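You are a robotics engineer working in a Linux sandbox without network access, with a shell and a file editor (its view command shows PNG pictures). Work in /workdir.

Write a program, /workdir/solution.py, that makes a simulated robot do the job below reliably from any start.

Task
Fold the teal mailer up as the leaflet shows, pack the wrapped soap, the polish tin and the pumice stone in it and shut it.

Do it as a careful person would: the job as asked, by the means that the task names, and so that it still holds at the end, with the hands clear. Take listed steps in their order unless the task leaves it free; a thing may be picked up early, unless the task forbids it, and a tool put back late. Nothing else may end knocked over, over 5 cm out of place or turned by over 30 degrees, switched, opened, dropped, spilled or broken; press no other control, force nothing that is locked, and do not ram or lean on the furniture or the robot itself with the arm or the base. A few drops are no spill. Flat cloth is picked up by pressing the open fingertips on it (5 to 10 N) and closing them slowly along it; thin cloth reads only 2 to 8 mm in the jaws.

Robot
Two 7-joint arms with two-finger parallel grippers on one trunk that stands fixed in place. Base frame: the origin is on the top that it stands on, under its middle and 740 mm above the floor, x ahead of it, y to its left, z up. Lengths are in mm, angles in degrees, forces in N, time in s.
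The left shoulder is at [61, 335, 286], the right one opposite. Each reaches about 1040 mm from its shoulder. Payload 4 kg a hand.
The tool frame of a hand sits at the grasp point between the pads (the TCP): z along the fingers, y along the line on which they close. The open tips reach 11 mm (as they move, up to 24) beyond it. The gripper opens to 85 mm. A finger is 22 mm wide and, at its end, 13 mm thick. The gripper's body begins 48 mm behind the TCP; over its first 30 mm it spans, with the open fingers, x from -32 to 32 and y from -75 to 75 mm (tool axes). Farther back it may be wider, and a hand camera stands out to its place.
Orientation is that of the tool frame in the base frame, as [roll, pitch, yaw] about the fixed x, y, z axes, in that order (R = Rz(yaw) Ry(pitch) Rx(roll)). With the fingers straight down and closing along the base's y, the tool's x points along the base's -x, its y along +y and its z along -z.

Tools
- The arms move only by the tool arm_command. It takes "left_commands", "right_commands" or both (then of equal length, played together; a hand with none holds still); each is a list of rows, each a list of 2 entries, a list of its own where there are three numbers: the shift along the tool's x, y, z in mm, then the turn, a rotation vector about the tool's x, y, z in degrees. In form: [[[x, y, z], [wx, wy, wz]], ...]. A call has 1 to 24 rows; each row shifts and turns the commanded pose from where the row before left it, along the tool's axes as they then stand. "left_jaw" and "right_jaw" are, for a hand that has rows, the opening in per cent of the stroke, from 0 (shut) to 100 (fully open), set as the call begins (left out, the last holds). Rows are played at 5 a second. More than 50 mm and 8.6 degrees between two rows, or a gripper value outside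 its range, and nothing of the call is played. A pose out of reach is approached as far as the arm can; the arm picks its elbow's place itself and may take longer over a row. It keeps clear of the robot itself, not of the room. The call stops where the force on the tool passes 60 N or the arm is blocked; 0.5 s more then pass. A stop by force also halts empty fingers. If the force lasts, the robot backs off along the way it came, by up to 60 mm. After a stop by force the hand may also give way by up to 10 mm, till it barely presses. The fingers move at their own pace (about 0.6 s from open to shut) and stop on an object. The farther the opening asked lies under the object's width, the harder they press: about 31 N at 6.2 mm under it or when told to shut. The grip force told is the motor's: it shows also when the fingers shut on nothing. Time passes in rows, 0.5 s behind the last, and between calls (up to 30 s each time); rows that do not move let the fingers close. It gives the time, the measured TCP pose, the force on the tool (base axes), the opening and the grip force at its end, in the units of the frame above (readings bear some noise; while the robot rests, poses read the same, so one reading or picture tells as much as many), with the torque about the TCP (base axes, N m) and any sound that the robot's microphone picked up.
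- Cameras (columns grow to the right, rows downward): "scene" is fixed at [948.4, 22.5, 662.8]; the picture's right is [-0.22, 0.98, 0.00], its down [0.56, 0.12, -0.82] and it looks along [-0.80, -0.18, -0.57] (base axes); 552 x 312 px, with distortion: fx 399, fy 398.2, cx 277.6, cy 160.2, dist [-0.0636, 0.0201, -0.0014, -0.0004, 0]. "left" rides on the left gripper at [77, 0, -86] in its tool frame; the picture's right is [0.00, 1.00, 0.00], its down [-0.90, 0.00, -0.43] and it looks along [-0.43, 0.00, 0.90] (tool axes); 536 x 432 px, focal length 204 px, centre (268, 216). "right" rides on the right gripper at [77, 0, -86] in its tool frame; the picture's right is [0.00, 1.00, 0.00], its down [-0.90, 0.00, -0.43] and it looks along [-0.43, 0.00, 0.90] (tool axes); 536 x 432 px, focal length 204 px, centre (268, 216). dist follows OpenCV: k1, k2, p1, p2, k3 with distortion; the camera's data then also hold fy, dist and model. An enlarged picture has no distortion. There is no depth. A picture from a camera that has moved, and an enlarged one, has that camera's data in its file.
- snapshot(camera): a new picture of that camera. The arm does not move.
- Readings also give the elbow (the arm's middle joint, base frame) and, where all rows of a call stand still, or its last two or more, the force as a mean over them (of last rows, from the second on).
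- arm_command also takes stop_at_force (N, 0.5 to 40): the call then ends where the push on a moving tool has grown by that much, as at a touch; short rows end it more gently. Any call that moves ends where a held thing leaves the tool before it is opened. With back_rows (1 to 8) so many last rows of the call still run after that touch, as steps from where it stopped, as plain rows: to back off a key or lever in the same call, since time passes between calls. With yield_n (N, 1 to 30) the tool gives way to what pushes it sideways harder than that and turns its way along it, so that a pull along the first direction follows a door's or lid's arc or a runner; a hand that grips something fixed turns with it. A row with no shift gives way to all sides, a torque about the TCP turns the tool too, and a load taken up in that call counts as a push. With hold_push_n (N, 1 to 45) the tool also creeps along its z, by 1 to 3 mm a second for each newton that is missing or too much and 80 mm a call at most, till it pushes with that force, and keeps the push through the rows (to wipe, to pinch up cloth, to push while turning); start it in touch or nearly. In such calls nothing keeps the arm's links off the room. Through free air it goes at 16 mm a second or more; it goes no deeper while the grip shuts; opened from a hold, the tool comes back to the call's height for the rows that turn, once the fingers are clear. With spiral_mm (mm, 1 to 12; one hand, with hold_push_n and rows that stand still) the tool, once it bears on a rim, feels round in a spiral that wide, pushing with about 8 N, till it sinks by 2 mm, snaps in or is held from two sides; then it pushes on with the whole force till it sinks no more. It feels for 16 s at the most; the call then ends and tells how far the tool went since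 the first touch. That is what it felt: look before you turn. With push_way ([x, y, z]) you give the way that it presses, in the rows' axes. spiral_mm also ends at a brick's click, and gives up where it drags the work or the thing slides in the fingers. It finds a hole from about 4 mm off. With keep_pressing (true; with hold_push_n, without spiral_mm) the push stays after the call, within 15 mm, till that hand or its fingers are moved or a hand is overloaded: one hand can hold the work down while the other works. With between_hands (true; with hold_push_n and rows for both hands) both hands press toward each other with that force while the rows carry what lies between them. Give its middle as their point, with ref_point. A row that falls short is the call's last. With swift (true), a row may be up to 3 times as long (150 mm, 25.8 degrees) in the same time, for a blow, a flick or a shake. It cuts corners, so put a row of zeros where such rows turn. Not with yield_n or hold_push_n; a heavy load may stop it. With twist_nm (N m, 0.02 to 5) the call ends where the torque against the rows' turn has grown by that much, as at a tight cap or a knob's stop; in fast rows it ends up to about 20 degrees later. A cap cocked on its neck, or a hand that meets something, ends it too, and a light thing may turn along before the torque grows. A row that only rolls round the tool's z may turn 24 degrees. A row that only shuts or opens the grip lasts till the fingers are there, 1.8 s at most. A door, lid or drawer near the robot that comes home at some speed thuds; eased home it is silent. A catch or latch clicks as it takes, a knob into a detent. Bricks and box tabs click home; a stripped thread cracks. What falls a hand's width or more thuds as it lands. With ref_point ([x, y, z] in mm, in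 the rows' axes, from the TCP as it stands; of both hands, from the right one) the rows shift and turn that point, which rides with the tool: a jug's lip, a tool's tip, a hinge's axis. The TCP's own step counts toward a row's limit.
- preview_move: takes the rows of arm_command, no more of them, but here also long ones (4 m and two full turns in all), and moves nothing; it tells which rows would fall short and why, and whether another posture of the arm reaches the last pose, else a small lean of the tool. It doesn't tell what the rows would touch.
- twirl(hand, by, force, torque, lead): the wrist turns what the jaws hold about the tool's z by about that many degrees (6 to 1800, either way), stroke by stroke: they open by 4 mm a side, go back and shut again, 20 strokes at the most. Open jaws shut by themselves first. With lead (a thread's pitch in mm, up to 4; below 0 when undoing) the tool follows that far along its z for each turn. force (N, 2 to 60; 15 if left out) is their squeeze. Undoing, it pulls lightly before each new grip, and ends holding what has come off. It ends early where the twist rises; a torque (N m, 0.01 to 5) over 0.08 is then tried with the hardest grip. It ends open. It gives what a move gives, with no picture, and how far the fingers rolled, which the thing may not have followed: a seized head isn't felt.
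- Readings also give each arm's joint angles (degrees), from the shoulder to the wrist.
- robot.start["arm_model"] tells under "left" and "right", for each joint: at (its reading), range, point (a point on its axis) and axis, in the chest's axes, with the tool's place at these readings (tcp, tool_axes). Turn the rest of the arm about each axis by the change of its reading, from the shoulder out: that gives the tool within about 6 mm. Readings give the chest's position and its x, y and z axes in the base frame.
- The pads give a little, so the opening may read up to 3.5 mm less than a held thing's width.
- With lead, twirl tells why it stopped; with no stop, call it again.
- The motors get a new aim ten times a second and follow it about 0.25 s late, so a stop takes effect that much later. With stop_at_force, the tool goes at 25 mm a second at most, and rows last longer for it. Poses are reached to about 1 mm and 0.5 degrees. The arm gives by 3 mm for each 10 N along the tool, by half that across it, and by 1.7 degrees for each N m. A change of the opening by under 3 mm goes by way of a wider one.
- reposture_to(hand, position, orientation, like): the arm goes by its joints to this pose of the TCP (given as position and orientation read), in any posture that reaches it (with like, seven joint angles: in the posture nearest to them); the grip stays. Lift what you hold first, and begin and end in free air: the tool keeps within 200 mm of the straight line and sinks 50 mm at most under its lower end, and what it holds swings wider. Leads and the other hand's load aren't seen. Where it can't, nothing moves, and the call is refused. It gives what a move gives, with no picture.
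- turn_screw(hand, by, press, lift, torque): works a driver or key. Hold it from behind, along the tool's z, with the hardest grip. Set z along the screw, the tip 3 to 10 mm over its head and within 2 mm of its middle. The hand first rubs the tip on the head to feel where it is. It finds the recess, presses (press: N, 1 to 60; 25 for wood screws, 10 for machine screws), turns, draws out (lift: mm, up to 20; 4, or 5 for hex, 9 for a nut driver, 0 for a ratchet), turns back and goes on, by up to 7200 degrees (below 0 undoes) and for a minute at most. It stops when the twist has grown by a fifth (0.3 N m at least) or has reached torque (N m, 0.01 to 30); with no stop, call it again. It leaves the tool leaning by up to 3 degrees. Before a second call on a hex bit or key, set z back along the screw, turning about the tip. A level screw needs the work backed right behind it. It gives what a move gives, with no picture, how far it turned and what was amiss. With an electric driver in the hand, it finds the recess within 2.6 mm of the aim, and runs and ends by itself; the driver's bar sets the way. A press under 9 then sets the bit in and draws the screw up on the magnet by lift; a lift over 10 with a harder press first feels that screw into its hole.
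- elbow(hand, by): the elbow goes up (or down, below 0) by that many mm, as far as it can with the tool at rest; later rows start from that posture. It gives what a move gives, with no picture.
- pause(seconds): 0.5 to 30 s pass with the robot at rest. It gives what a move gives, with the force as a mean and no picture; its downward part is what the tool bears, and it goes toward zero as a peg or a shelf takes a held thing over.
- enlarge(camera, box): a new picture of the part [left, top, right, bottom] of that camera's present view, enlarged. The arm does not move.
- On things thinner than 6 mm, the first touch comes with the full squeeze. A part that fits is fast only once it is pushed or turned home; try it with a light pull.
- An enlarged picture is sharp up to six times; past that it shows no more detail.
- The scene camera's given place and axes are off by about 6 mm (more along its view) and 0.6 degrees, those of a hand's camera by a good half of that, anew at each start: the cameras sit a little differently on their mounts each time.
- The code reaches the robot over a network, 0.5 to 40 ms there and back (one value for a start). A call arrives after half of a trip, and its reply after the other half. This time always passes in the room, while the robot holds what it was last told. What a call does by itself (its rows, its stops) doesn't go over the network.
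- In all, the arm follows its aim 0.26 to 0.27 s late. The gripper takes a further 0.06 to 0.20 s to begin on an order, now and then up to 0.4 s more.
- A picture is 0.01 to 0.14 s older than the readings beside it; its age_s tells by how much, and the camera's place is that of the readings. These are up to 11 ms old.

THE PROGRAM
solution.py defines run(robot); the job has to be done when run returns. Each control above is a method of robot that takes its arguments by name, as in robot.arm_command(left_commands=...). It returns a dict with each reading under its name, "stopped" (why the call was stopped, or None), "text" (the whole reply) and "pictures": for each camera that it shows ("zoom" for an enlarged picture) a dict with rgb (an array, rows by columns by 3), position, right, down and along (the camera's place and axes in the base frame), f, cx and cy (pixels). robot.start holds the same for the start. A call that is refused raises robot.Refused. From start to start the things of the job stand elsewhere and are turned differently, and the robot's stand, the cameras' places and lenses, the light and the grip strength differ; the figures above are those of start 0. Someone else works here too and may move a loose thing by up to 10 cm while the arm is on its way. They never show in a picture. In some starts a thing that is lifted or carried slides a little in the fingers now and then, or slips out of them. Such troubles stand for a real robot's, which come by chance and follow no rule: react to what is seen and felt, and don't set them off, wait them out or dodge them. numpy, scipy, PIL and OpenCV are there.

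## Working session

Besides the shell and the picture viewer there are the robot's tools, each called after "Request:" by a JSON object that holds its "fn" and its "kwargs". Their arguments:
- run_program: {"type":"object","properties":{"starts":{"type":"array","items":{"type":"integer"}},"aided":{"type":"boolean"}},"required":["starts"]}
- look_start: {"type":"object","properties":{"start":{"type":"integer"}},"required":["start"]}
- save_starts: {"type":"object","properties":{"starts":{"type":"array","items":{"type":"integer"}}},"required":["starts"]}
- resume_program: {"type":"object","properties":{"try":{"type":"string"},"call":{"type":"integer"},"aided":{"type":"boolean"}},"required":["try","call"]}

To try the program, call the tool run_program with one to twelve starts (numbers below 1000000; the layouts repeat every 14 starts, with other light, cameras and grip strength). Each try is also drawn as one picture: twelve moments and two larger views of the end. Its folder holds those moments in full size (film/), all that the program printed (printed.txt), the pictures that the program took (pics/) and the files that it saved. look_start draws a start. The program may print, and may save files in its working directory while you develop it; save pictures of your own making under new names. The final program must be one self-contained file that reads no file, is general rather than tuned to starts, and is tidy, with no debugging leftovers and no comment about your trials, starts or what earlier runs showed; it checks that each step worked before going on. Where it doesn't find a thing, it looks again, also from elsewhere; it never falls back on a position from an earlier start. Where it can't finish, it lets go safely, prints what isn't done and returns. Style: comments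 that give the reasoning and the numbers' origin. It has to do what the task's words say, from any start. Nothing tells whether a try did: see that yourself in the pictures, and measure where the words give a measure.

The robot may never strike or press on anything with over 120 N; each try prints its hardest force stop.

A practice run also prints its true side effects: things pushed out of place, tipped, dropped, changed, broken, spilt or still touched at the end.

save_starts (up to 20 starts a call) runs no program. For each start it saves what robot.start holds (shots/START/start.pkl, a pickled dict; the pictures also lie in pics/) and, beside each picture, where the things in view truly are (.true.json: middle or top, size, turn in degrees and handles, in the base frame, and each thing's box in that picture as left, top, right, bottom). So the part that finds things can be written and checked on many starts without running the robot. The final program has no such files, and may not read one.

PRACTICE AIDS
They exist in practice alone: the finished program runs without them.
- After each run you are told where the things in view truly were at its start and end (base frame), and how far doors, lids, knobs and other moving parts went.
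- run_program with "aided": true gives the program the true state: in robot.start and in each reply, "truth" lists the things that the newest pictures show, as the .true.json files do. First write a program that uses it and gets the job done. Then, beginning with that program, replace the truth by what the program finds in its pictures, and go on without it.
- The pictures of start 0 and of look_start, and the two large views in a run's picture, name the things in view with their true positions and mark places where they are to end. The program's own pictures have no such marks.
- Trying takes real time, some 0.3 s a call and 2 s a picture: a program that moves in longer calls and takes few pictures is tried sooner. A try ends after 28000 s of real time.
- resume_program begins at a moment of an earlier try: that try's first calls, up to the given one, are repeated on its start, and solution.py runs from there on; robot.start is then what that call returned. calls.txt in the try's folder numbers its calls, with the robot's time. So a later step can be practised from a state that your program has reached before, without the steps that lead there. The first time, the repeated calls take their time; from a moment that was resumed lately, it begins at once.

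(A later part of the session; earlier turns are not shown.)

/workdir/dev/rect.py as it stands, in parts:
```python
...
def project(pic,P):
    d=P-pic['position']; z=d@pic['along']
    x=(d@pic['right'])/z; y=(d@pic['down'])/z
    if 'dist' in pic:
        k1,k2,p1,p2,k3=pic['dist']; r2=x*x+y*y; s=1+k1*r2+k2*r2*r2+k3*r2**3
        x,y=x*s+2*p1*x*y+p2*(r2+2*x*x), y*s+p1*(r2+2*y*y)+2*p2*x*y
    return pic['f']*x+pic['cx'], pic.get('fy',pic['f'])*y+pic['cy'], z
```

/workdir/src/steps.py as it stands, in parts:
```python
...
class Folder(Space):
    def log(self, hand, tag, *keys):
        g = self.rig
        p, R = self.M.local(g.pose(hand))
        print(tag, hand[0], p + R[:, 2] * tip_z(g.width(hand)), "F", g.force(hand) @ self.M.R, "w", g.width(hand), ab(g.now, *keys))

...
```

View /workdir/pics/maps.png

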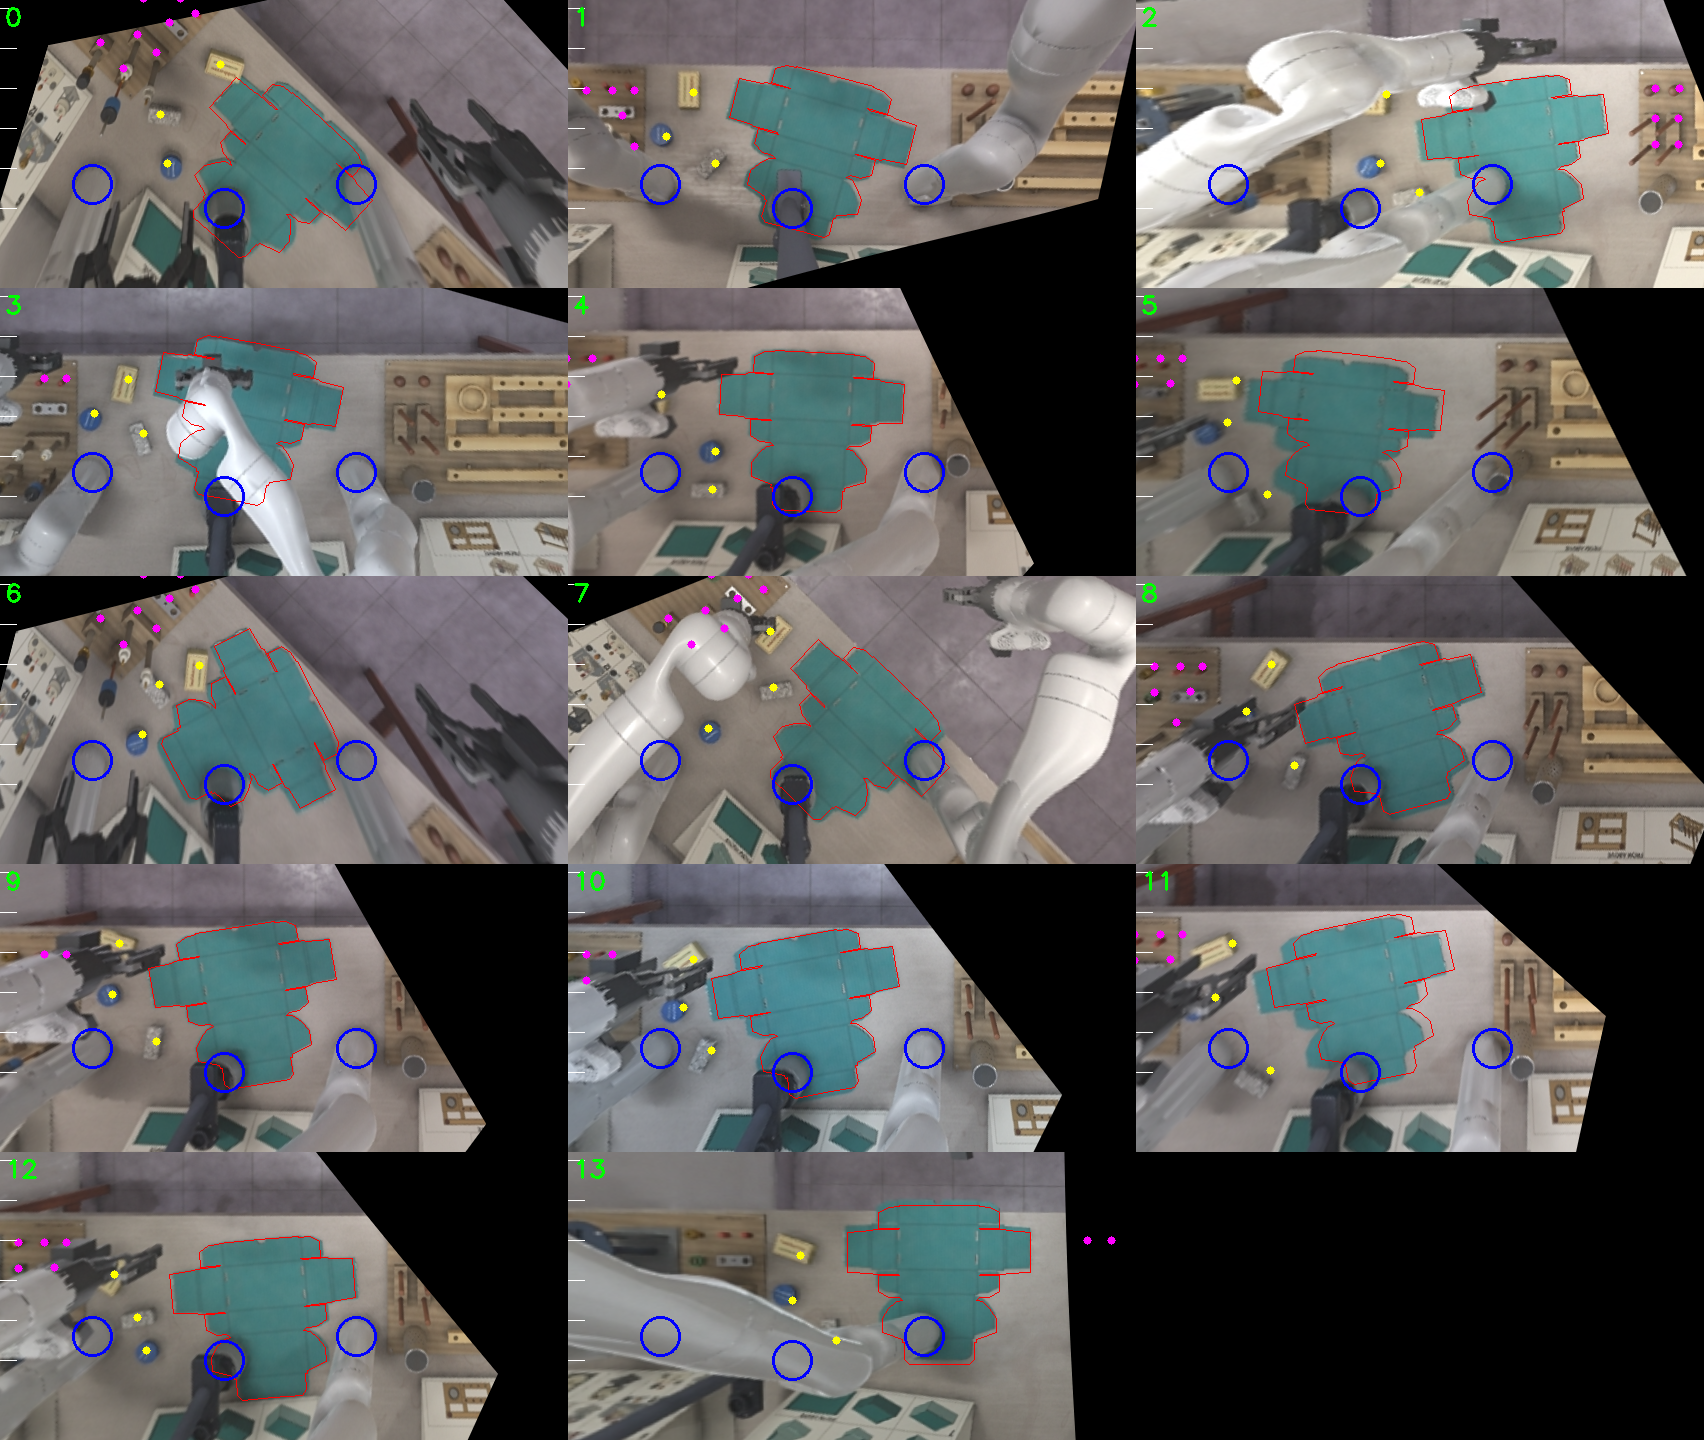

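```bash
cd /workdir; cat mont.py; cat > /tmp/a.py <<'E'
import pickle,numpy as np,cv2
rows=[]
for n in (0,11):
    st,views=pickle.load(open(f'runs/053_start{n}/views.pkl','rb'))
    ims=[cv2.resize(v[1]['rgb'],(536,432)) for v in views]
    print(n,[v[0] for v in views], {k:(v if k!='rgb' else v.shape) for k,v in views[0][1].items()})
    rows+= [np.hstack(ims[:3]),np.hstack(ims[3:6])]
cv2.imwrite('pics/sv.png',np.vstack(rows)[...,::-1])
print({k:(v if k!='rgb' else v.shape) for k,v in st['pictures']['scene'].items()})
print(st.keys())
for t in views[1][3]: print(t)
E
python3 /tmp/a.py
```

```text
import sys,glob
from PIL import Image, ImageDraw
def mont(files,out,cols=3,scale=1.0):
    ims=[Image.open(f).convert('RGB') for f in files]
    ims=[i.resize((int(i.width*scale),int(i.height*scale)),Image.LANCZOS) for i in ims]
    W=max(i.width for i in ims);H=max(i.height for i in ims)
    rows=(len(ims)+cols-1)//cols
    m=Image.new('RGB',(W*cols,H*rows))
    for k,(i,f) in enumerate(zip(ims,files)):
        m.paste(i,((k%cols)*W,(k//cols)*H))
        ImageDraw.Draw(m).text(((k%cols)*W+3,(k//cols)*H+3),f.split('/')[-1],fill=(255,255,0))
    m.save(out)
if __name__=='__main__':
    mont(sys.argv[4:],sys.argv[1],int(sys.argv[2]),float(sys.argv[3]))
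0 ['left', 'left', 'left', 'right', 'right', 'right', 'scene'] {'position': array([ 154.9, -167.5,  345.1]), 'right': array([-0.1867,  0.9824, -0.003 ]), 'down': array([0.8851, 0.1695, 0.4335]), 'along': array([ 0.4263,  0.0783, -0.9012]), 'f': 203.8, 'cx': 268.0, 'cy': 216.0, 'age_s': 0.089, 'rgb': (432, 536, 3)}
11 ['left', 'left', 'left', 'right', 'right', 'right', 'scene'] {'position': array([164.2, -80. , 347.9]), 'right': array([-5.012e-01,  8.653e-01,  4.000e-04]), 'down': array([0.7811, 0.4523, 0.4305]), 'along': array([ 0.3724,  0.2161, -0.9026]), 'f': 203.8, 'cx': 268.0, 'cy': 216.0, 'age_s': 0.087, 'rgb': (432, 536, 3)}
{'position': array([ 797.5, -382.1,  750.1]), 'right': array([0.6828, 0.7306, 0.    ]), 'down': array([ 0.4922, -0.4601, -0.7389]), 'along': array([-0.5398,  0.5046, -0.6738]), 'f': 349.2, 'cx': 277.6, 'cy': 160.2, 'fy': 348.5, 'dist': array([-0.0636,  0.0201, -0.0014, -0.0004,  0.    ]), 'model': 'radial', 'age_s': 0.091, 'rgb': (312, 552, 3)}
dict_keys(['stopped', 'text', 'time', 'left_position', 'left_orientation', 'left_ft_force', 'left_moment', 'left_width', 'left_grasp_force', 'left_joint angles', 'left_elbow', 'right_position', 'right_orientation', 'right_ft_force', 'right_moment', 'right_width', 'right_grasp_force', 'right_joint angles', 'right_elbow', 'chest position', 'chest axes', 'truth', 'pictures', 'arm_model'])
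{'name': 'teal mailer', 'centre': [258.0, -1.0, 2.0], 'size': [206.0, 113.0, 3.0], 'yaw': 102.0, 'tilt': 0, 'foot_top_z': [0.0, 3.0]}
{'name': 'wrapped soap', 'centre': [321.0, 319.0, 9.0], 'size': [88.0, 50.0, 18.0], 'yaw': -66.0, 'tilt': 0, 'foot_top_z': [0.0, 18.0]}
{'name': 'teal mailer inside', 'top': [254.0, -2.0, 3.0], 'size': [162.0, 86.0], 'yaw': 102.0}
{'name': 'polish tin', 'centre': [186.0, 361.0, 9.0], 'size': [54.0, 54.0, 18.0], 'yaw': -163.0, 'tilt': 0, 'foot_top_z': [0.0, 18.0]}
{'name': 'pumice stone', 'centre': [4.0, 225.0, 9.0], 'size': [80.0, 36.0, 18.0], 'yaw': -121.0, 'tilt': 0, 'foot_top_z': [0.0, 18.0]}
{'name': 'teal mailer back wall', 'centre': [173.0, -19.0, 2.0], 'moves': 'turns', 'axis': [-0.2, 0.98, 0.0], 'pivot': [203.0, -13.0, 2.0], 'now': -0.0, 'shut_open': [90.0, 0.0]}
{'name': 'teal mailer front wall', 'centre': [343.0, 16.0, 2.0], 'moves': 'turns', 'axis': [0.2, -0.98, 0.0], 'pivot': [313.0, 10.0, 2.0], 'now': 0.0, 'shut_open': [90.0, 0.0]}
{'name': 'teal mailer left back ear', 'centre': [199.0, -141.0, 2.0], 'handles': [[207.0, -159.0, 2.0]], 'moves': 'turns', 'axis': [-0.98, -0.2, 0.0], 'pivot': [192.0, -117.0, 2.0], 'now': 0.0, 'shut_open': [90.0, 0.0]}
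{'name': 'teal mailer left outer wall', 'centre': [285.0, -132.0, 2.0], 'moves': 'turns', 'axis': [-0.98, -0.2, 0.0], 'pivot': [279.0, -102.0, 2.0], 'now': -0.0, 'shut_open': [90.0, 0.0]}
{'name': 'teal mailer lid', 'centre': [89.0, -36.0, 2.0], 'moves': 'turns', 'axis': [-0.2, 0.98, 0.0], 'pivot': [143.0, -25.0, 2.0], 'now': -0.0, 'shut_open': [90.0, 0.0]}
{'name': 'teal mailer right back ear', 'centre': [149.0, 104.0, 2.0], 'handles': [[149.0, 124.0, 2.0]], 'moves': 'turns', 'axis': [0.98, 0.2, 0.0], 'pivot': [152.0, 79.0, 2.0], 'now': 0.0, 'shut_open': [90.0, 0.0]}
{'name': 'teal mailer right outer wall', 'centre': [231.0, 130.0, 2.0], 'moves': 'turns', 'axis': [0.98, 0.2, 0.0], 'pivot': [237.0, 100.0, 2.0], 'now': -0.0, 'shut_open': [90.0, 0.0]}
{'name': 'teal mailer left wall top', 'centre': [292.0, -166.0, 2.0], 'moves': 'turns', 'axis': [-0.98, -0.2, 0.0], 'pivot': [291.0, -162.0, 2.0], 'now': 0.0, 'shut_open': [90.0, 0.0]}
{'name': 'teal mailer left front ear', 'centre': [367.0, -106.0, 2.0], 'handles': [[367.0, -126.0, 2.0]], 'moves': 'turns', 'axis': [-0.98, -0.2, 0.0], 'pivot': [364.0, -81.0, 2.0], 'now': -0.0, 'shut_open': [90.0, 0.0]}
{'name': 'teal mailer left lid wing', 'centre': [112.0, -148.0, 2.0], 'handles': [[105.0, -172.0, 2.0]], 'moves': 'turns', 'axis': [-0.98, -0.2, 0.0], 'pivot': [109.0, -126.0, 2.0], 'now': 0.0, 'shut_open': [90.0, 0.0]}
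{'name': 'teal mailer right front ear', 'centre': [316.0, 139.0, 2.0], 'handles': [[309.0, 157.0, 2.0]], 'moves': 'turns', 'axis': [0.98, 0.2, 0.0], 'pivot': [324.0, 114.0, 2.0], 'now': -0.0, 'shut_open': [90.0, 0.0]}
```

View /workdir/pics/sv.png

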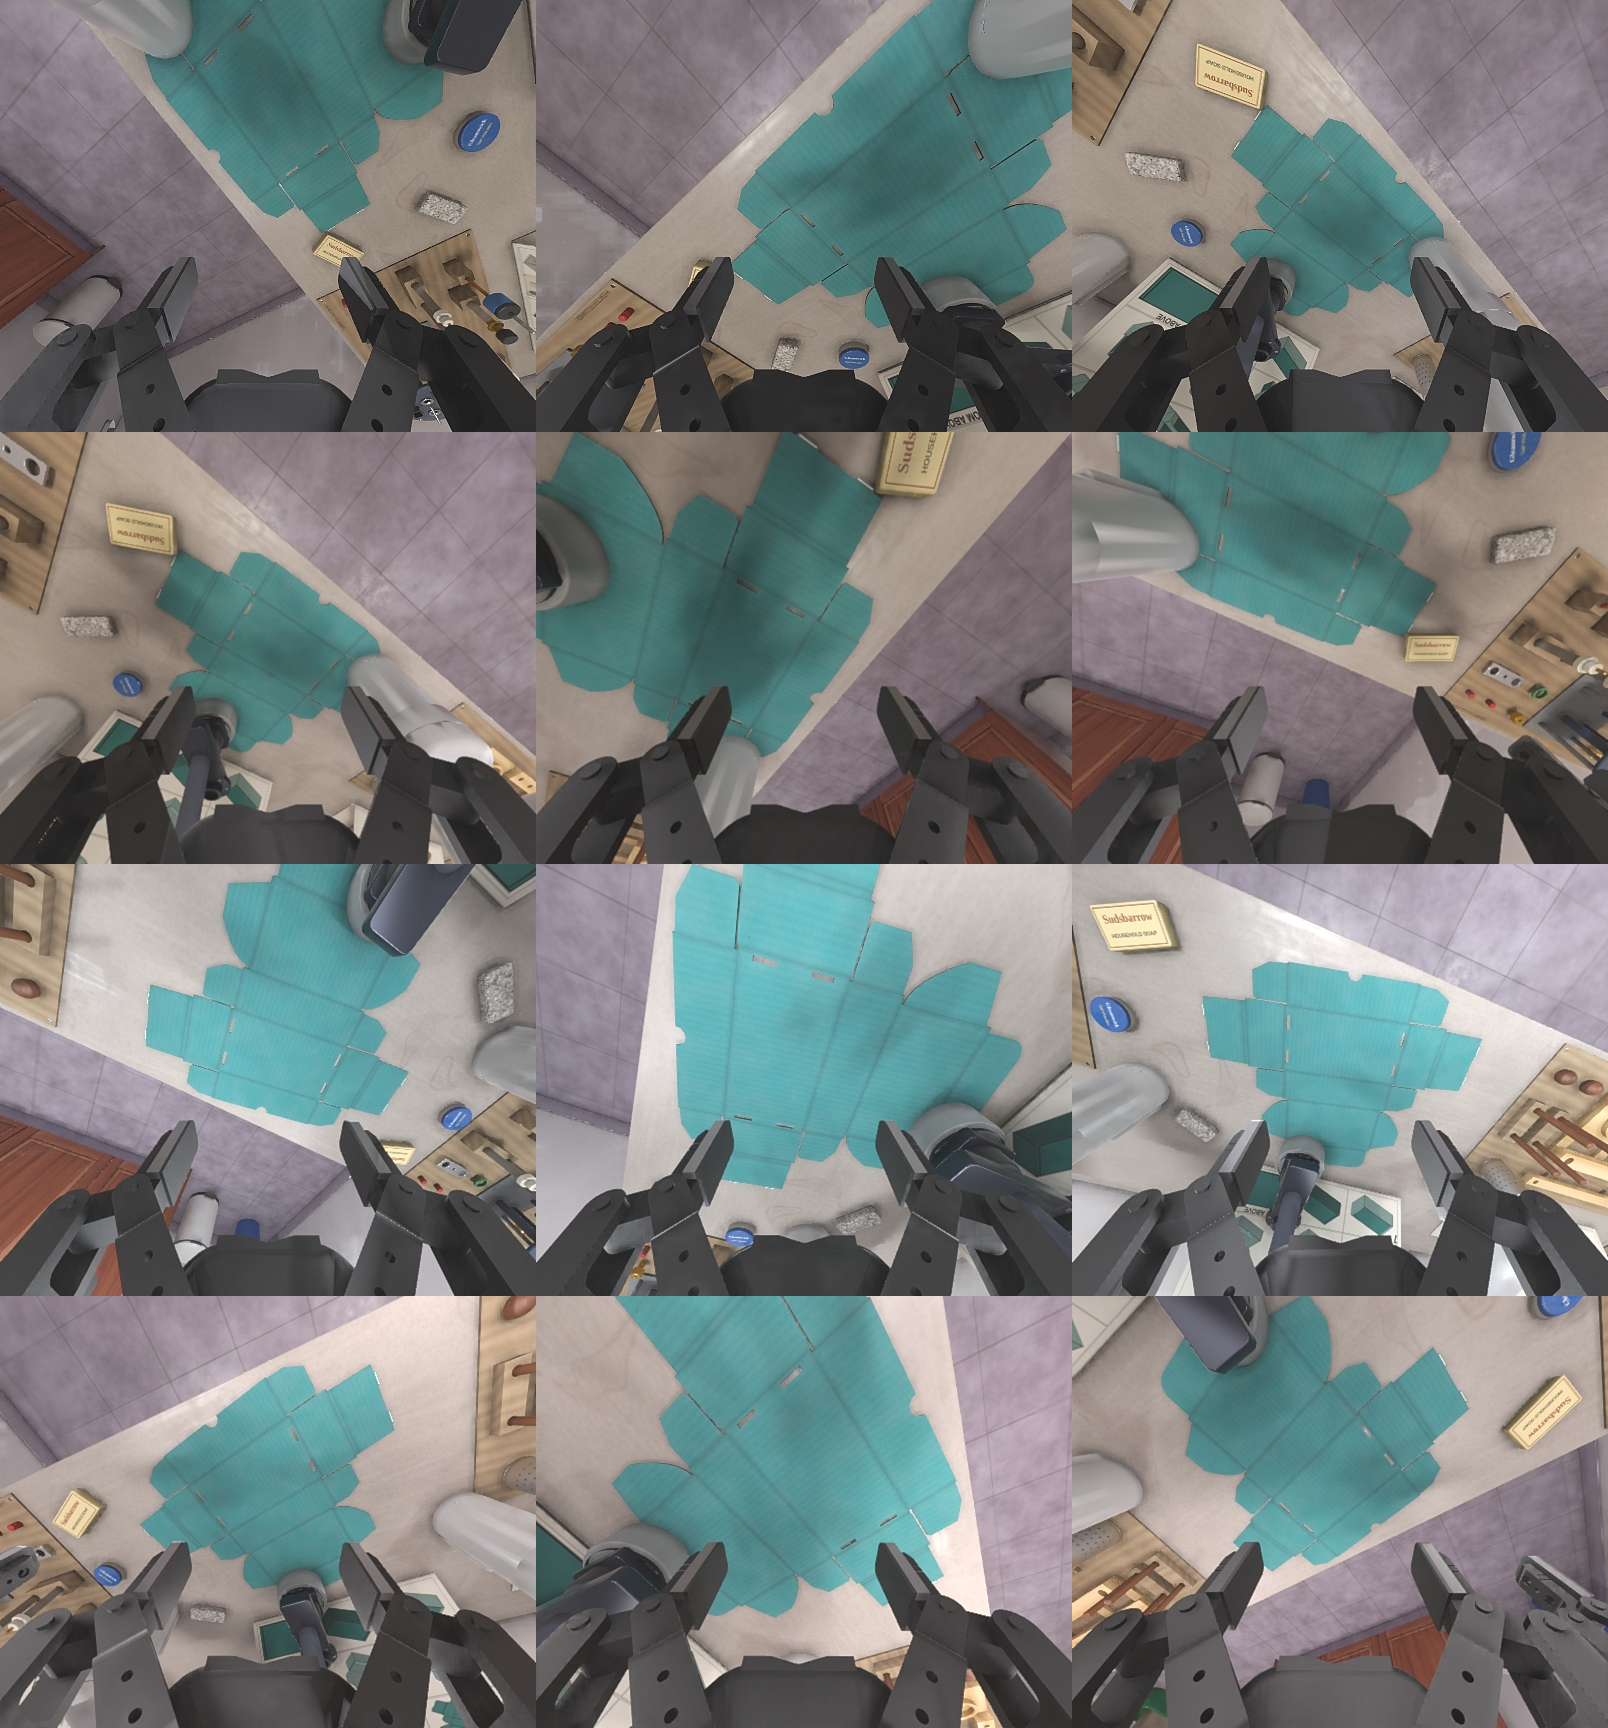

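```bash
cd /workdir; ls runs/052_start3/pics runs/050_start3/pics | head -20; python3 - <<'E'
import json,glob
for f in sorted(glob.glob('/workdir/runs/050_start3/pics/*.json'))[:4]:
    print(f, open(f).read()[:500])
E
ls runs | tr '\n' ' '; for r in 040 041 042 043 044 045 046; do echo "== $r"; cat runs/${r}_start3/printed.txt 2>/dev/null | cut -c1-190 | head -42; done | head -150
```

```text
runs/050_start3/pics:
340_zoom.json
340_zoom.png

runs/052_start3/pics:
380_zoom.json
380_zoom.png
/workdir/runs/050_start3/pics/340_zoom.json {"position": [618.3, -64.5, 1333.3], "right": [0.2867, 0.958, 0.0], "down": [0.9043, -0.2706, -0.3303], "along": [-0.3165, 0.0947, -0.9439], "f": 1783.5, "cx": 424.7, "cy": 70.1, "age_s": 0.089}
002_start1 003_start2 004_start2 005_start3 006_start3 007_start3 008_start3 009_start3 010_start3 011_start3 012_start3 013_start3 014_start3 015_start3 016_start3 017_start3 018_start3 019_start3 020_start3 021_start3 022_start3 023_start3 024_start3 025_start3 026_start3 027_start3 028_start3 029_start3 030_start3 031_start3 032_start3 033_start3 034_start3 035_start3 036_start3 037_start3 038_start3 039_start3 040_start3 041_start3 042_start3 043_start3 044_start3 045_start3 046_start3 047_start3 048_start3 049_start3 050_start3 051_start3 052_start3 053_start0 053_start11 053_start2 053_start4 == 040
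scene 281.3191342067561 193.9980686599269 27.08848817888935
left 259.9391391090708 274.9817925412186 130.84531002820552
right 348.88990031328456 413.4377045328806 86.90763478880694
== 041
1.0060324606179085 {'hand': 'left', 'camera': -90, 'forward': 0, 'side': 15} {'hand': 'right', 'u': -70, 'camera': 180, 'side': 0}
[28, 0, 22] l [240.6  -0.5  36.8] F [ 0.6  0.6 -0.4] w 53.9 M=[294.0, -58.0, 2.0],85.0,0 
[50, 3, 25] l [197.7  -0.4  77.8] F [ 0.6 -0.1  0.5] w 53.9 M=[294.0, -58.0, 2.0],85.0,0 row=50.3 rwt=4.5 riw=20.0 rfe=96.0 rbe=90.0 bw=72.1
[72, 5, 25] l [153.7   0.1  86.2] F [ 0.6 -0.6 -0.5] w 53.9 M=[293.0, -58.0, 2.0],85.0,0 row=72.8 rwt=6.4 riw=23.0 rfe=96.0 rbe=90.0 bw=None
[90, 10, 25] l [123.3  -0.4  74.7] F [1.1 0.4 0.8] w 53.9 M=[293.0, -58.0, 2.0],85.0,0 row=90.6 rwt=9.5 riw=27.8 rfe=96.0 rbe=91.1 bw=None
[90, 30, 25] l [112.6  -0.2  68.8] F [1.8 0.4 1.5] w 54.4 M=[293.0, -59.0, 2.0],85.0,0 row=90.6 rwt=16.0 riw=37.6 rfe=96.2 rbe=91.7 bw=None
[90, 50, 25] l [100.3   0.4  64.2] F [ 2.  -0.2  2.6] w 56.1 M=[293.0, -59.0, 2.0],85.0,0 row=90.6 rwt=28.6 riw=41.3 rfe=96.8 rbe=93.0 bw=72.1
[90, 67, 25] l [89.3  0.2 55.8] F [1.8 0.2 2.3] w 56.8 M=[293.0, -59.0, 2.0],85.0,0 row=90.6 rwt=46.4 riw=41.3 rfe=96.8 rbe=95.8 bw=72.1
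[90, 90, 10] l [81.9 -0.4 50.5] F [2.1 0.5 3.6] w 57.7 M=[293.0, -59.0, 2.0],85.0,0 row=90.6 rwt=56.8 riw=40.9 rfe=96.8 rbe=98.6 bw=72.2
[90, 90, 20] l [79.5 -0.7 44.1] F [ 0.5 -0.7  2.4] w 58.3 M=[293.0, -59.0, 2.0],85.0,0 row=90.6 rwt=53.7 riw=55.4 rfe=96.8 rbe=97.6 bw=72.1
[90, 90, 30] l [78.6 -0.6 39.4] F [2.8 0.5 5.9] w 59.1 M=[293.0, -59.0, 2.0],85.0,0 row=90.6 rwt=50.9 riw=65.0 rfe=96.8 rbe=96.5 bw=72.2
    stopped in row 2 (left hand): the held thing left the tool; the commanded pose is now the measured one
[90, 90, 0] l [85.1 -1.3 37.6] F [-2.7  0.9  5.5] w 57.8 M=[293.0, -58.0, 2.0],85.0,0 row=89.2 rwt=46.0 riw=82.0 rfe=96.1 rbe=91.7 bw=72.1
jaws 40 l [85.6 -1.4 36.4] F [-1.   1.1  8.1] w 46.3 M=[293.0, -58.0, 2.0],85.0,0 row=88.9 rwt=36.2 riw=102.8 rfe=96.1 rbe=89.1 bw=72.5
[90, 90, 0] l [87.3 -2.1 35.9] F [-6.6  0.5  9.4] w 45.8 M=[294.0, -57.0, 2.0],85.0,0 row=88.9 rwt=35.9 riw=104.0 rfe=96.1 rbe=89.1 bw=72.6
jaws 26 l [88.3 -2.  35.9] F [-4.4  2.3 11.5] w 44.3 M=[294.0, -56.0, 2.0],85.0,0 row=89.1 rwt=34.6 riw=107.3 rfe=96.1 rbe=89.2 bw=72.8
[90, 90, 0] l [93.  -2.5 40. ] F [-10.4   1.8  19.7] w 37.1 M=[294.0, -54.0, 2.0],84.0,0 row=89.2 rwt=34.6 riw=108.8 rfe=96.1 rbe=89.2 bw=73.2
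jaws 9 l [93.2 -2.5 40. ] F [-8.7  0.9 21.4] w 36.6 M=[294.0, -54.0, 2.0],84.0,0 row=89.2 rwt=35.1 riw=109.2 rfe=96.1 rbe=89.2 bw=73.5
[]
end l [101.4  -1.7 107.7] F [ 0.5 -0.1 -0.4] w 40.4 M=[293.0, -58.0, 2.0],85.0,0 row=51.3 rwt=27.6 riw=63.1 bw=None
== 042
0.1 {'hand': 'left', 'turn': 0, 'side': 0, 'forward': 10}
[80] l [99.3 19.3 56.1] F [ 0.6 -1.1  3.1] w 0.0 M=[294.0, -58.0, 2.0],85.0,0 bw=81.2 rbe=90.3
[90] l [99.5  7.5 48.4] F [-1.1  0.1  5.9] w 0.0 M=[294.0, -58.0, 2.0],85.0,0 bw=92.4 rbe=90.3
nudged l [100.6   7.1  72.2] F [ 0.1 -1.1 -0.5] w 0.0 M=[294.0, -58.0, 2.0],85.0,0 bw=83.5
1.005870434495806 {'hand': 'left', 'camera': -90, 'forward': 0, 'side': 15} {'hand': 'right', 'u': -70, 'camera': 180, 'side': 0}
bite -2.0 4.2 l [204.4 -38.    3.7] F [4.1 0.2 1.8] w 55.2 M=[294.0, -59.0, 2.0],85.0,0 
bite 0.1 2.1 l [203.4 -37.7   3.8] F [6.2 0.8 0.9] w 55.6 M=[293.0, -59.0, 2.0],85.0,0 
bite 1.1 0.1 l [202.6 -37.5   3.6] F [8.2 0.1 1.1] w 55.6 M=[293.0, -60.0, 2.0],85.0,0 
50 l [181.7 -37.7  52.9] F [4.5 2.1 0.9] w 55.0 M=[293.0, -60.0, 2.0],85.0,0 row=0.7 rwt=26.6 riw=20.4 rfe=96.1 rbe=88.2
[6] l [210.8 -38.1  12.3] F [ 0.2  0.1 -0.2] w 53.8 M=[294.0, -58.0, 2.0],85.0,0 row=0.0 rwt=7.4 riw=4.6 rfe=96.1 rbe=88.2
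[30] l [185.5 -38.   30.6] F [5.1 1.  2.3] w 55.2 M=[293.0, -62.0, 2.0],85.0,0 row=-0.0 rwt=22.9 riw=17.5 rfe=96.1 rbe=88.2
[15, 45] l [160.6 -38.4  62.5] F [2.  0.1 1.1] w 54.5 M=[293.0, -60.0, 2.0],85.0,0 row=13.8 rwt=34.1 riw=20.2 rfe=96.1 rbe=88.2
[45, 45] l [115.2 -34.6  97.3] F [ 1.2 -0.2  1.1] w 54.5 M=[293.0, -59.0, 2.0],85.0,0 row=46.0 rwt=32.7 riw=17.2 rfe=96.0 rbe=88.2
[60, 45] l [ 87.9 -27.6 104.7] F [ 0.4 -0.1  0.1] w 54.5 M=[293.0, -59.0, 2.0],85.0,0 row=64.8 rwt=29.1 riw=15.1 rfe=96.0 rbe=88.2
[75, 45] l [ 59.7 -23.  104.6] F [ 1.  -0.1 -0.3] w 54.5 M=[293.0, -59.0, 2.0],85.0,0 row=83.0 rwt=26.4 riw=13.6 rfe=96.0 rbe=88.2
[18, 45] l [156.3 -38.2  68.2] F [ 0.8 -0.2  1.1] w 54.1 M=[294.0, -58.0, 2.0],85.0,0 row=38.0 rwt=16.0 riw=7.9 rfe=96.0 rbe=88.2
behind l [240.4  -0.9  40.4] F [ 0.3 -0.7  0.6] w 54.1 M=[294.0, -58.0, 2.0],85.0,0 row=37.9 rwt=16.0 riw=7.9 rfe=None rbe=88.2
[50, 3, 25] l [197.8  -2.4  80.4] F [-0.4 -0.3 -0.1] w 54.1 M=[294.0, -58.0, 2.0],85.0,0 row=50.3 rwt=16.0 riw=7.9 rfe=96.0 rbe=88.2 bw=None
[72, 5, 25] l [152.7  -1.9  88.7] F [ 1.  -0.   0.6] w 54.1 M=[293.0, -58.0, 2.0],85.0,0 row=72.6 rwt=19.6 riw=9.2 rfe=96.0 rbe=88.2 bw=None
[90, 10, 25] l [124.3  -2.6  77.5] F [ 0.8  0.1 -0.1] w 54.1 M=[293.0, -58.0, 2.0],85.0,0 row=88.9 rwt=22.4 riw=10.5 rfe=96.0 rbe=89.3 bw=None
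[90, 30, 25] l [112.3  -2.4  72.5] F [1.7 0.8 0.3] w 54.1 M=[293.0, -59.0, 2.0],85.0,0 row=90.6 rwt=30.9 riw=14.7 rfe=96.0 rbe=91.4 bw=None
[90, 50, 25] l [100.5  -2.4  66.6] F [1.9 0.1 1.7] w 55.2 M=[293.0, -59.0, 2.0],85.0,0 row=90.6 rwt=45.8 riw=18.4 rfe=96.1 rbe=91.5 bw=None
[90, 67, 25] l [88.1 -2.6 58.2] F [2.2 0.5 2.3] w 55.9 M=[293.0, -59.0, 2.0],85.0,0 row=90.6 rwt=61.8 riw=20.2 rfe=96.1 rbe=92.3 bw=81.1
[90, 90, 10] l [80.3 -2.9 53.1] F [ 0.7 -0.2  2.9] w 55.9 M=[293.0, -59.0, 2.0],85.0,0 row=90.6 rwt=71.8 riw=20.2 rfe=96.1 rbe=93.6 bw=81.5
[90, 90, 20] l [79.6 -2.6 46.8] F [ 1.  -0.4  3.4] w 55.9 M=[293.0, -59.0, 2.0],85.0,0 row=90.6 rwt=77.3 riw=28.7 rfe=96.1 rbe=94.1 bw=82.0
[90, 90, 30] l [78.4 -2.4 41.1] F [-0.4 -0.2  2.4] w 55.0 M=[293.0, -59.0, 2.0],85.0,0 row=90.5 rwt=81.7 riw=34.2 rfe=96.1 rbe=94.6 bw=82.5
[90, 90, 0] l [83.6 -2.4 39.4] F [-0.3  0.4  1.5] w 54.2 M=[293.0, -59.0, 2.0],85.0,0 row=90.2 rwt=84.6 riw=37.0 rfe=96.1 rbe=94.3 bw=83.0
jaws 40 l [85.3 -2.8 36.4] F [ 0.7 -0.1 -0.1] w 40.1 M=[293.0, -58.0, 2.0],85.0,0 row=89.0 rwt=89.8 riw=41.2 rfe=95.5 rbe=91.4 bw=83.9
    stopped in row 2 (left hand): the held thing left the tool; the commanded pose is now the measured one
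[90, 90, 0] l [93.4 -1.  31. ] F [-2.9 -1.  -0.3] w 41.2 M=[293.0, -57.0, 2.0],85.0,0 row=88.3 rwt=91.0 riw=51.8 rfe=90.3 rbe=89.2 bw=84.1
jaws 26 l [93.3 -0.8 29.4] F [-0.6  0.4  0.2] w 26.7 M=[294.0, -57.0, 2.0],85.0,0 row=88.7 rwt=91.2 riw=61.8 rfe=90.2 rbe=89.6 bw=84.2
[90, 90, 0] l [101.1  -1.2  29.2] F [-3.5  0.3 -0.4] w 26.4 M=[294.0, -56.0, 2.0],85.0,0 row=89.1 rwt=91.6 riw=71.3 rfe=90.1 rbe=89.8 bw=84.3
jaws 9 l [99.4 -1.1 29.8] F [-4.6 -0.4  1.1] w 17.9 M=[294.0, -55.0, 2.0],84.0,0 row=88.9 rwt=84.8 riw=81.3 rfe=89.4 rbe=89.3 bw=83.5
[]
end l [103.1   1.  110.7] F [-0.5 -0.3  0.3] w 40.6 M=[293.0, -57.0, 2.0],85.0,0 row=51.0 rwt=52.4 riw=44.7 bw=None
== 043
wait l [97.8 -1.2 29. ] F [3.1 0.9 3.9] w 18.1 M=[293.0, -56.0, 2.0],85.0,0 row=89.2 rwt=84.4 riw=81.5 bw=83.6
25.0
tilt l [99.7  0.1 30.3] F [ 0.8 -0.  -0.6] w 23.3 M=[293.0, -56.0, 2.0],85.0,0 row=89.8 rwt=85.2 riw=79.4 bw=83.5
shut l [100.1   0.7  31. ] F [6.6 0.6 4.4] w 14.5 M=[292.0, -58.0, 2.0],85.0,0 row=90.5 rwt=68.7 riw=106.8 bw=83.4
roll -3 l [100.2   0.5  30.6] F [ 4.2 -0.1  3.7] w 9.9 M=[292.0, -58.0, 2.0],85.0,0 row=90.4 rwt=65.1 riw=114.7 bw=83.4
roll 2 l [100.6   0.4  30.7] F [ 1.1 -0.9  0.5] w 9.0 M=[292.0, -57.0, 2.0],85.0,0 row=90.2 rwt=63.7 riw=116.0 bw=83.4
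[]
open l [99.7  0.8 31.7] F [-0.8 -1.3  0.5] w 40.6 M=[293.0, -56.0, 2.0],85.0,0 row=87.7 rwt=64.8 riw=85.0 bw=83.2
== 044
down 0 l [100.   -1.7  30.5] F [ 3.9 -0.1  7.6] w 9.1 M=[292.0, -57.0, 2.0],85.0,0 row=90.2 rwt=63.8 riw=116.0 bw=83.4
down 1 l [100.   -1.7  30.5] F [ 3.9  2.1 13.3] w 9.1 M=[292.0, -57.0, 2.0],85.0,0 row=90.2 rwt=63.8 riw=116.0 bw=83.4
down 2 l [100.   -1.7  30.4] F [ 5.3  1.7 17.3] w 9.5 M=[292.0, -57.0, 2.0],85.0,0 row=90.2 rwt=64.3 riw=115.5 bw=83.4
down 3 l [99.7 -1.4 29.5] F [ 5.5  2.2 21.1] w 9.5 M=[292.0, -57.0, 2.0],85.0,0 row=89.9 rwt=73.7 riw=106.5 bw=83.4
down 4 l [99.9 -1.7 28.9] F [ 6.5  2.4 22.9] w 9.5 M=[292.0, -57.0, 2.0],85.0,0 row=89.7 rwt=81.2 riw=99.1 bw=83.4
['heard: click, click']
open l [100.7  -1.7  30.4] F [-0.5 -0.5  0.9] w 40.8 M=[293.0, -56.0, 2.0],85.0,0 row=89.6 rwt=80.8 riw=98.4 bw=83.4
['heard: click, clicktime: 303.3']
== 045
carried r [-71.  -56.4  24.5] F [ 0.6  0.4 -0.5] w 2.7 M=[293.0, 51.0, 2.0],85.0,0 fw=89.7
0.1 {'hand': 'right', 'turn': 90, 'side': 0, 'ahead': 0, 'last': 15, 'forward': 0} {'hand': 'left', 'camera': -90, 'forward': 0, 'side': 0}
pinch l [99.5 -0.3 25.3] F [ 0.2 -0.3  0.9] w 9.6 M=[293.0, 50.0, 2.0],85.0,0 fw=89.7
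bear l [100.    0.5  25.1] F [ 1.5  3.7 21.1] w 9.6 M=[294.0, 50.0, 2.0],85.0,0 fw=89.7
at r [-133.4  -92.5   23.1] F [-0.2  0.4 -0.1] w 0.1 M=[294.0, 50.0, 2.0],85.0,0 lfe=-12.6 bw=83.4
[47] r [-144.8  -50.2   24.4] F [-0.7 -4.4 -0.1] w 0.1 M=[290.0, 49.0, 2.0],83.0,0 lfe=20.7 fw=91.3 bw=83.4
[106] r [-111.1  -13.9   24.1] F [-1.  -0.2  0.4] w 0.1 M=[291.0, 50.0, 2.0],84.0,0 lfe=95.6 fw=91.3 bw=83.4
[166] r [-64.7 -33.1  25. ] F [-0.5  1.1  0.6] w 0.1 M=[293.0, 50.0, 2.0],84.0,0 lfe=169.1 fw=91.2 bw=83.4
held r [-64.5 -33.   25.1] F [ 0.5 -0.7 -0.1] w 0.1 M=[293.0, 50.0, 2.0],85.0,0 lfe=168.4
80 r [-130.2  -25.    74.2] F [-0.2 -0.3  0.7] w 0.1 M=[294.0, 49.0, 2.0],85.0,0 lfe=94.5 bw=83.4
1.3398485543848973 {'hand': 'right', 'turn': 45, 'side': 30, 'ahead': 40, 'last': 15, 'forward': 10} {'hand': 'left', 'camera': -90, 'forward': 0, 'side': 0}
at r [-128.4  138.6   15.7] F [-0.6  0.   1. ] w 0.1 M=[294.0, 49.0, 2.0],85.0,0 lbe=-12.0 bw=83.5
[45] r [-149.4   50.6   17.3] F [-1.4 -0.  -0.2] w 0.1 M=[295.0, 49.0, 2.0],85.0,0 lbe=59.1 fw=91.2 bw=None
[106] r [-107.4   15.8   21.2] F [-1.1  0.   0.4] w 0.1 M=[295.0, 49.0, 2.0],85.0,0 lbe=99.5 fw=91.2 bw=None
[166] r [-64.   35.6  18.8] F [ 0.6 -1.  -0.3] w 0.1 M=[295.0, 49.0, 2.0],85.0,0 lbe=166.2 fw=91.2 bw=83.5
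held r [-64.3  35.4  18.8] F [-0.6 -0.7 -0.1] w 0.1 M=[295.0, 49.0, 2.0],85.0,0 lbe=165.9
80 r [-130.7   25.    69.3] F [ 0.4  0.1 -0.5] w 0.1 M=[295.0, 49.0, 2.0],85.0,0 lbe=92.9 bw=None
0.15 {'hand': 'right', 'camera': -90, 'forward': 15, 'side': 15} {'hand': 'left', 'camera': -90, 'forward': 0, 'side': 0}
bite -2.0 2.7 r [-206.3  -39.6    5.3] F [-6.1 -0.1 10.4] w 56.6 M=[295.0, 49.0, 2.0],85.0,0 
bite -0.7 4.1 r [-205.4  -39.4    5.7] F [-4.6  0.3  7.3] w 56.1 M=[295.0, 49.0, 2.0],85.0,0 
bite 1.4 1.8 r [-203.8  -39.5    5.4] F [-6.9 -0.   8. ] w 56.7 M=[295.0, 49.0, 2.0],85.0,0 
bite 2.3 0.8 r [-203.4  -39.6    5.4] F [-8.   0.3  7.1] w 57.1 M=[295.0, 49.0, 2.0],85.0,0 
50 r [-177.9  -39.6   52.4] F [-0.1  0.7 -0.4] w 54.9 M=[295.0, 50.0, 2.0],85.0,0 low=0.5 lwt=-0.5 liw=-0.5 lfe=94.4 lbe=92.8
[6] r [-210.8  -39.1   11.5] F [-0.7 -0.6 -0.6] w 54.9 M=[295.0, 50.0, 2.0],85.0,0 low=0.5 lwt=-0.5 liw=-0.5 lfe=94.4 lbe=92.8
[30] r [-185.5  -38.9   29.5] F [-0.1 -0.  -0.6] w 54.9 M=[295.0, 50.0, 2.0],85.0,0 low=0.5 lwt=-0.5 liw=-0.5 lfe=94.4 lbe=92.8
[15, 45] r [-159.9  -39.1   62.3] F [0.1 0.6 0.4] w 54.9 M=[295.0, 50.0, 2.0],85.0,0 low=0.5 lwt=-0.5 liw=-0.5 lfe=94.4 lbe=92.8
[45, 45] r [-115.2  -34.6   96.1] F [0.2 0.4 0.1] w 54.9 M=[295.0, 49.0, 2.0],85.0,0 low=0.5 lwt=-0.5 liw=None lfe=94.4 lbe=92.8
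[60, 45] r [-87.  -28.  103.2] F [-0.2  0.3  0.4] w 54.9 M=[295.0, 49.0, 2.0],85.0,0 low=0.5 lwt=-0.5 liw=None lfe=94.4 lbe=92.8
[75, 45] r [-60.  -22.7 102. ] F [-0.2  0.4 -0.3] w 54.9 M=[295.0, 49.0, 2.0],85.0,0 low=0.5 lwt=None liw=None lfe=94.4 lbe=92.8
Traceback (most recent call last):
  File "solution.py", line 903, in run
    f.roll(w,s)
    ~~~~~~^^^^^
  File "solution.py", line 848, in roll
    if float(ab(g.now, keys[0]).split('=')[-1]) < 60: raise Failed('no lift')
                                                      ^^^^^^^^^^^^^^^^^^^^^^^
<run_path>.Failed: no lift
== 046
0.15 {'hand': 'right', 'camera': -90, 'forward': 15, 'side': 15} {'hand': 'left', 'camera': -90, 'forward': 0, 'side': 0}
outside r [-213.7  -30.8    5.6] F [-0.1  1.4  7.8] w 55.3 M=[295.0, 49.0, 2.0],85.0,0 
bite 1.0 1.6 3.1 r [-203.8  -31.9    5.4] F [-9.2 -1.2  4.7] w 56.7 M=[295.0, 49.0, 2.0],85.0,0 
bite 2.8 1.9 2.4 r [-203.4  -31.9    5.5] F [-10.1  -1.1   5.1] w 57.3 M=[295.0, 50.0, 2.0],85.0,0 
bite 4.3 2.2 0.2 r [-202.1  -32.     5.8] F [-10.7  -0.9   2.6] w 57.3 M=[295.0, 51.0, 2.0],85.0,0 
50 r [-178.8  -32.1   55.1] F [-4.5 -1.6  1.9] w 55.2 M=[295.0, 51.0, 2.0],85.0,0 low=0.1 lwt=14.8 liw=36.4 lfe=94.3 lbe=None
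[6] r [-210.7  -31.4   11.2] F [-0.8 -0.8  0.3] w 54.9 M=[295.0, 51.0, 2.0],85.0,0 low=0.1 lwt=-0.6 liw=13.0 lfe=94.3 lbe=None
[30] r [-185.8  -31.    30.2] F [-3.5 -0.2  2.6] w 55.7 M=[295.0, 52.0, 2.0],85.0,0 low=-0.0 lwt=9.6 liw=32.6 lfe=94.3 lbe=92.5
[15, 45] r [-160.9  -32.3   61.5] F [-0.7  0.5 -0.4] w 54.7 M=[296.0, 52.0, 2.0],86.0,0 low=14.6 lwt=13.5 liw=39.7 lfe=94.3 lbe=92.5
[45, 45] r [-115.8  -29.9   96. ] F [-1.   0.1  1.1] w 55.2 M=[295.0, 51.0, 2.0],85.0,0 low=45.1 lwt=12.6 liw=39.9 lfe=94.3 lbe=92.5
[60, 45] r [-88.6 -27.1 103.2] F [-0.4 -0.3  1.7] w 54.9 M=[295.0, 51.0, 2.0],85.0,0 low=64.9 lwt=10.3 liw=35.8 lfe=94.3 lbe=92.5
[75, 45] r [-59.7 -23.2 102.7] F [-0.1 -0.3  1.2] w 54.9 M=[295.0, 51.0, 2.0],85.0,0 low=86.0 lwt=7.4 liw=29.9 lfe=94.3 lbe=92.5
[18, 45] r [-158.   -30.5   66.4] F [ 0.5 -0.2  0.4] w 54.9 M=[295.0, 51.0, 2.0],85.0,0 low=39.5 lwt=1.4 liw=19.7 lfe=94.3 lbe=92.5
behind r [-244.1   -1.8   34.4] F [-0.4 -0.  -0.1] w 54.9 M=[295.0, 51.0, 2.0],85.0,0 low=39.5 lwt=1.4 liw=19.7 lfe=None lbe=None
[50, 3, 25] r [-198.    -2.3   76.9] F [-0.7  0.   0.2] w 54.6 M=[295.0, 51.0, 2.0],85.0,0 low=51.2 lwt=1.4 liw=19.7 lfe=94.3 lbe=None bw=83.5
[72, 5, 25] r [-155.4   -0.5   85.3] F [-1.1  0.1  0.9] w 54.6 M=[295.0, 51.0, 2.0],85.0,0 low=73.7 lwt=2.5 liw=21.0 lfe=94.3 lbe=92.5 bw=None
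[90, 10, 25] r [-125.9   -0.9   74.6] F [-1.2  1.   1.9] w 54.6 M=[295.0, 51.0, 2.0],85.0,0 low=90.5 lwt=6.9 liw=27.2 lfe=94.3 lbe=92.5 bw=None
[90, 30, 25] r [-113.4   -1.3   69.9] F [-1.6 -0.   1.6] w 55.7 M=[295.0, 51.0, 2.0],85.0,0 low=90.6 lwt=13.0 liw=36.6 lfe=95.3 lbe=92.5 bw=None
[90, 50, 25] r [-100.8   -1.4   65.5] F [-2.6 -2.1  3.9] w 57.0 M=[295.0, 51.0, 2.0],85.0,0 low=90.6 lwt=23.9 liw=39.8 lfe=95.8 lbe=92.5 bw=None
[90, 67, 25] r [-88.8  -1.4  56.8] F [-1.4 -0.9  4.3] w 57.4 M=[295.0, 51.0, 2.0],85.0,0 low=90.6 lwt=43.7 liw=39.9 lfe=95.8 lbe=92.5 bw=None
[90, 90, 10] r [-80.9  -4.4  49.8] F [-0.7 -0.6  2.9] w 57.5 M=[295.0, 51.0, 2.0],85.0,0 low=90.6 lwt=62.0 liw=38.5 lfe=95.8 lbe=92.5 bw=None
[90, 90, 20] r [-80.2  -3.2  42.2] F [ 0.2 -0.5  2.3] w 56.4 M=[295.0, 51.0, 2.0],85.0,0 low=90.5 lwt=79.9 liw=35.4 lfe=95.4 lbe=92.5 bw=None
[90, 90, 30] r [-78.8  -2.2  35.7] F [ 0.8 -1.2  1.8] w 55.0 M=[295.0, 51.0, 2.0],85.0,0 low=86.7 lwt=82.4 liw=40.1 lfe=94.3 lbe=88.9 bw=None
jaws 40 r [-85.9  -2.4  32.5] F [2.5 0.1 0.8] w 40.3 M=[295.0, 50.0, 2.0],85.0,0 low=87.4 lwt=80.0 liw=57.4 lfe=94.3 lbe=89.0 bw=None
jaws 26 r [-91.8  -2.6  29. ] F [2.2 0.9 0.9] w 27.0 M=[295.0, 50.0, 2.0],85.0,0 low=89.2 lwt=88.1 liw=66.0 lfe=93.6 lbe=89.3 bw=None
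tilt r [-98.3  -3.1  29.6] F [2.6 0.5 0.9] w 23.2 M=[295.0, 49.0, 2.0],85.0,0 low=88.9 lwt=86.9 liw=78.2 lfe=89.5 lbe=89.4 bw=83.6
rolled r [-99.5  -2.7  30.8] F [ 1.1 -0.5  3.5] w 9.2 M=[295.0, 49.0, 2.0],85.0,0 low=90.2 lwt=63.6 liw=116.2 lfe=89.7 lbe=89.8 bw=83.6
bear 20 r [-99.5  -2.8  30.7] F [-1.2  2.  17.4] w 9.2 M=[295.0, 49.0, 2.0],85.0,0 low=90.2 lwt=63.8 liw=115.9 lfe=89.7 lbe=89.8 bw=83.6
```

```bash
cd /workdir; cp -r src backup/src_2; mkdir -p s; cp src/geo.py src/rig.py s/; cat > /tmp/a.py <<'E'
import pickle,numpy as np,cv2,sys
sys.path.insert(0,'dev'); from rect import project
np.set_printoptions(precision=2,suppress=True,linewidth=200)
# colour statistics of things / bench / floor relative to bench
for n in (0,2,4,11):
    st,views=pickle.load(open(f'runs/053_start{n}/views.pkl','rb'))
    T={t['name']:t for t in st['truth']}
    for v in views: 
        for t in v[3] or []: T.setdefault(t['name'],t)
    for cam,pic,rd,tr in views[2:4]+views[-1:]:
        out=[]
        for name in ('teal mailer','wrapped soap','polish tin','pumice stone','bench'):
            t=T['teal mailer' if name=='bench' else name]; a=np.radians(t['yaw']); R=np.array([[np.cos(a),-np.sin(a),0],[np.sin(a),np.cos(a),0],[0,0,1]])
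            g=np.stack(np.meshgrid(np.linspace(-.35,.35,15),np.linspace(-.35,.35,15),[.5]),-1).reshape(-1,3)*t['size']
            if name=='bench': g=g*(.2,.2,0)+(190,100,0)
            x,y,z=project(pic,g@R.T+t['centre']); H,W=pic['rgb'].shape[:2]; ok=(x>0)&(x<W-1)&(y>0)&(y<H-1)
            if ok.mean()<.9: out.append(name[:6]+' -'); continue
            c=pic['rgb'][y[ok].round().astype(int),x[ok].round().astype(int)].astype(float)
            out.append(f"{name[:6]} {np.median(c,0).astype(int)} s{np.log(c.sum(1)).std():.2f}")
        print(n,cam,' | '.join(out))
E
python3 /tmp/a.py
```

```text
0 left teal m [ 65 110 109] s0.07 | wrappe [226 205 155] s0.20 | polish [ 68  94 141] s0.19 | pumice [173 165 156] s0.15 | bench [161 149 137] s0.03
0 right teal m [ 66 108 106] s0.07 | wrappe [191 171 125] s0.14 | polish [ 68  86 124] s0.15 | pumice [154 143 133] s0.09 | bench [129 115 105] s0.03
0 scene teal m [60 98 96] s0.08 | wrappe [179 160 118] s0.12 | polish [90 86 82] s0.57 | pumice [44 43 42] s0.39 | bench [90 88 85] s0.28
2 left teal m [ 83 151 153] s0.06 | wrappe [245 234 187] s0.16 | polish [ 74 110 166] s0.18 | pumice [153 151 148] s0.25 | bench [160 155 145] s0.01
2 right teal m [ 75 136 137] s0.04 | wrappe [217 201 158] s0.19 | polish [ 64  86 128] s0.23 | pumice [151 147 141] s0.19 | bench [144 136 126] s0.03
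2 scene teal m [ 89 152 149] s0.05 | wrappe [220 198 144] s0.16 | polish [ 89 113 151] s0.19 | pumice [191 184 172] s0.08 | bench [185 173 157] s0.01
4 left teal m [ 77 140 144] s0.03 | wrappe [201 188 149] s0.10 | polish [ 72  98 150] s0.12 | pumice [123 120 118] s0.10 | bench [154 147 143] s0.01
4 right teal m [ 69 122 125] s0.04 | wrappe [206 194 152] s0.13 | polish [61 62 63] s0.09 | pumice [138 135 132] s0.12 | bench [59 62 62] s0.32
4 scene teal m [ 75 125 123] s0.04 | wrappe [197 174 130] s0.07 | polish [60 60 61] s0.18 | pumice [112 104  99] s0.20 | bench [132 120 110] s0.02
11 left teal m [101 181 186] s0.03 | wrappe [252 239 194] s0.12 | polish [ 83 120 188] s0.14 | pumice [160 158 156] s0.10 | bench [186 180 175] s0.02
11 right teal m [ 85 145 147] s0.06 | wrappe [240 216 172] s0.12 | polish [ 81 107 161] s0.19 | pumice [157 149 146] s0.09 | bench [167 154 147] s0.01
11 scene teal m [ 75 132 138] s0.09 | wrappe [186 168 138] s0.26 | polish [ 99  97 115] s0.22 | pumice [96 93 91] s0.15 | bench [131 131 130] s0.10
```

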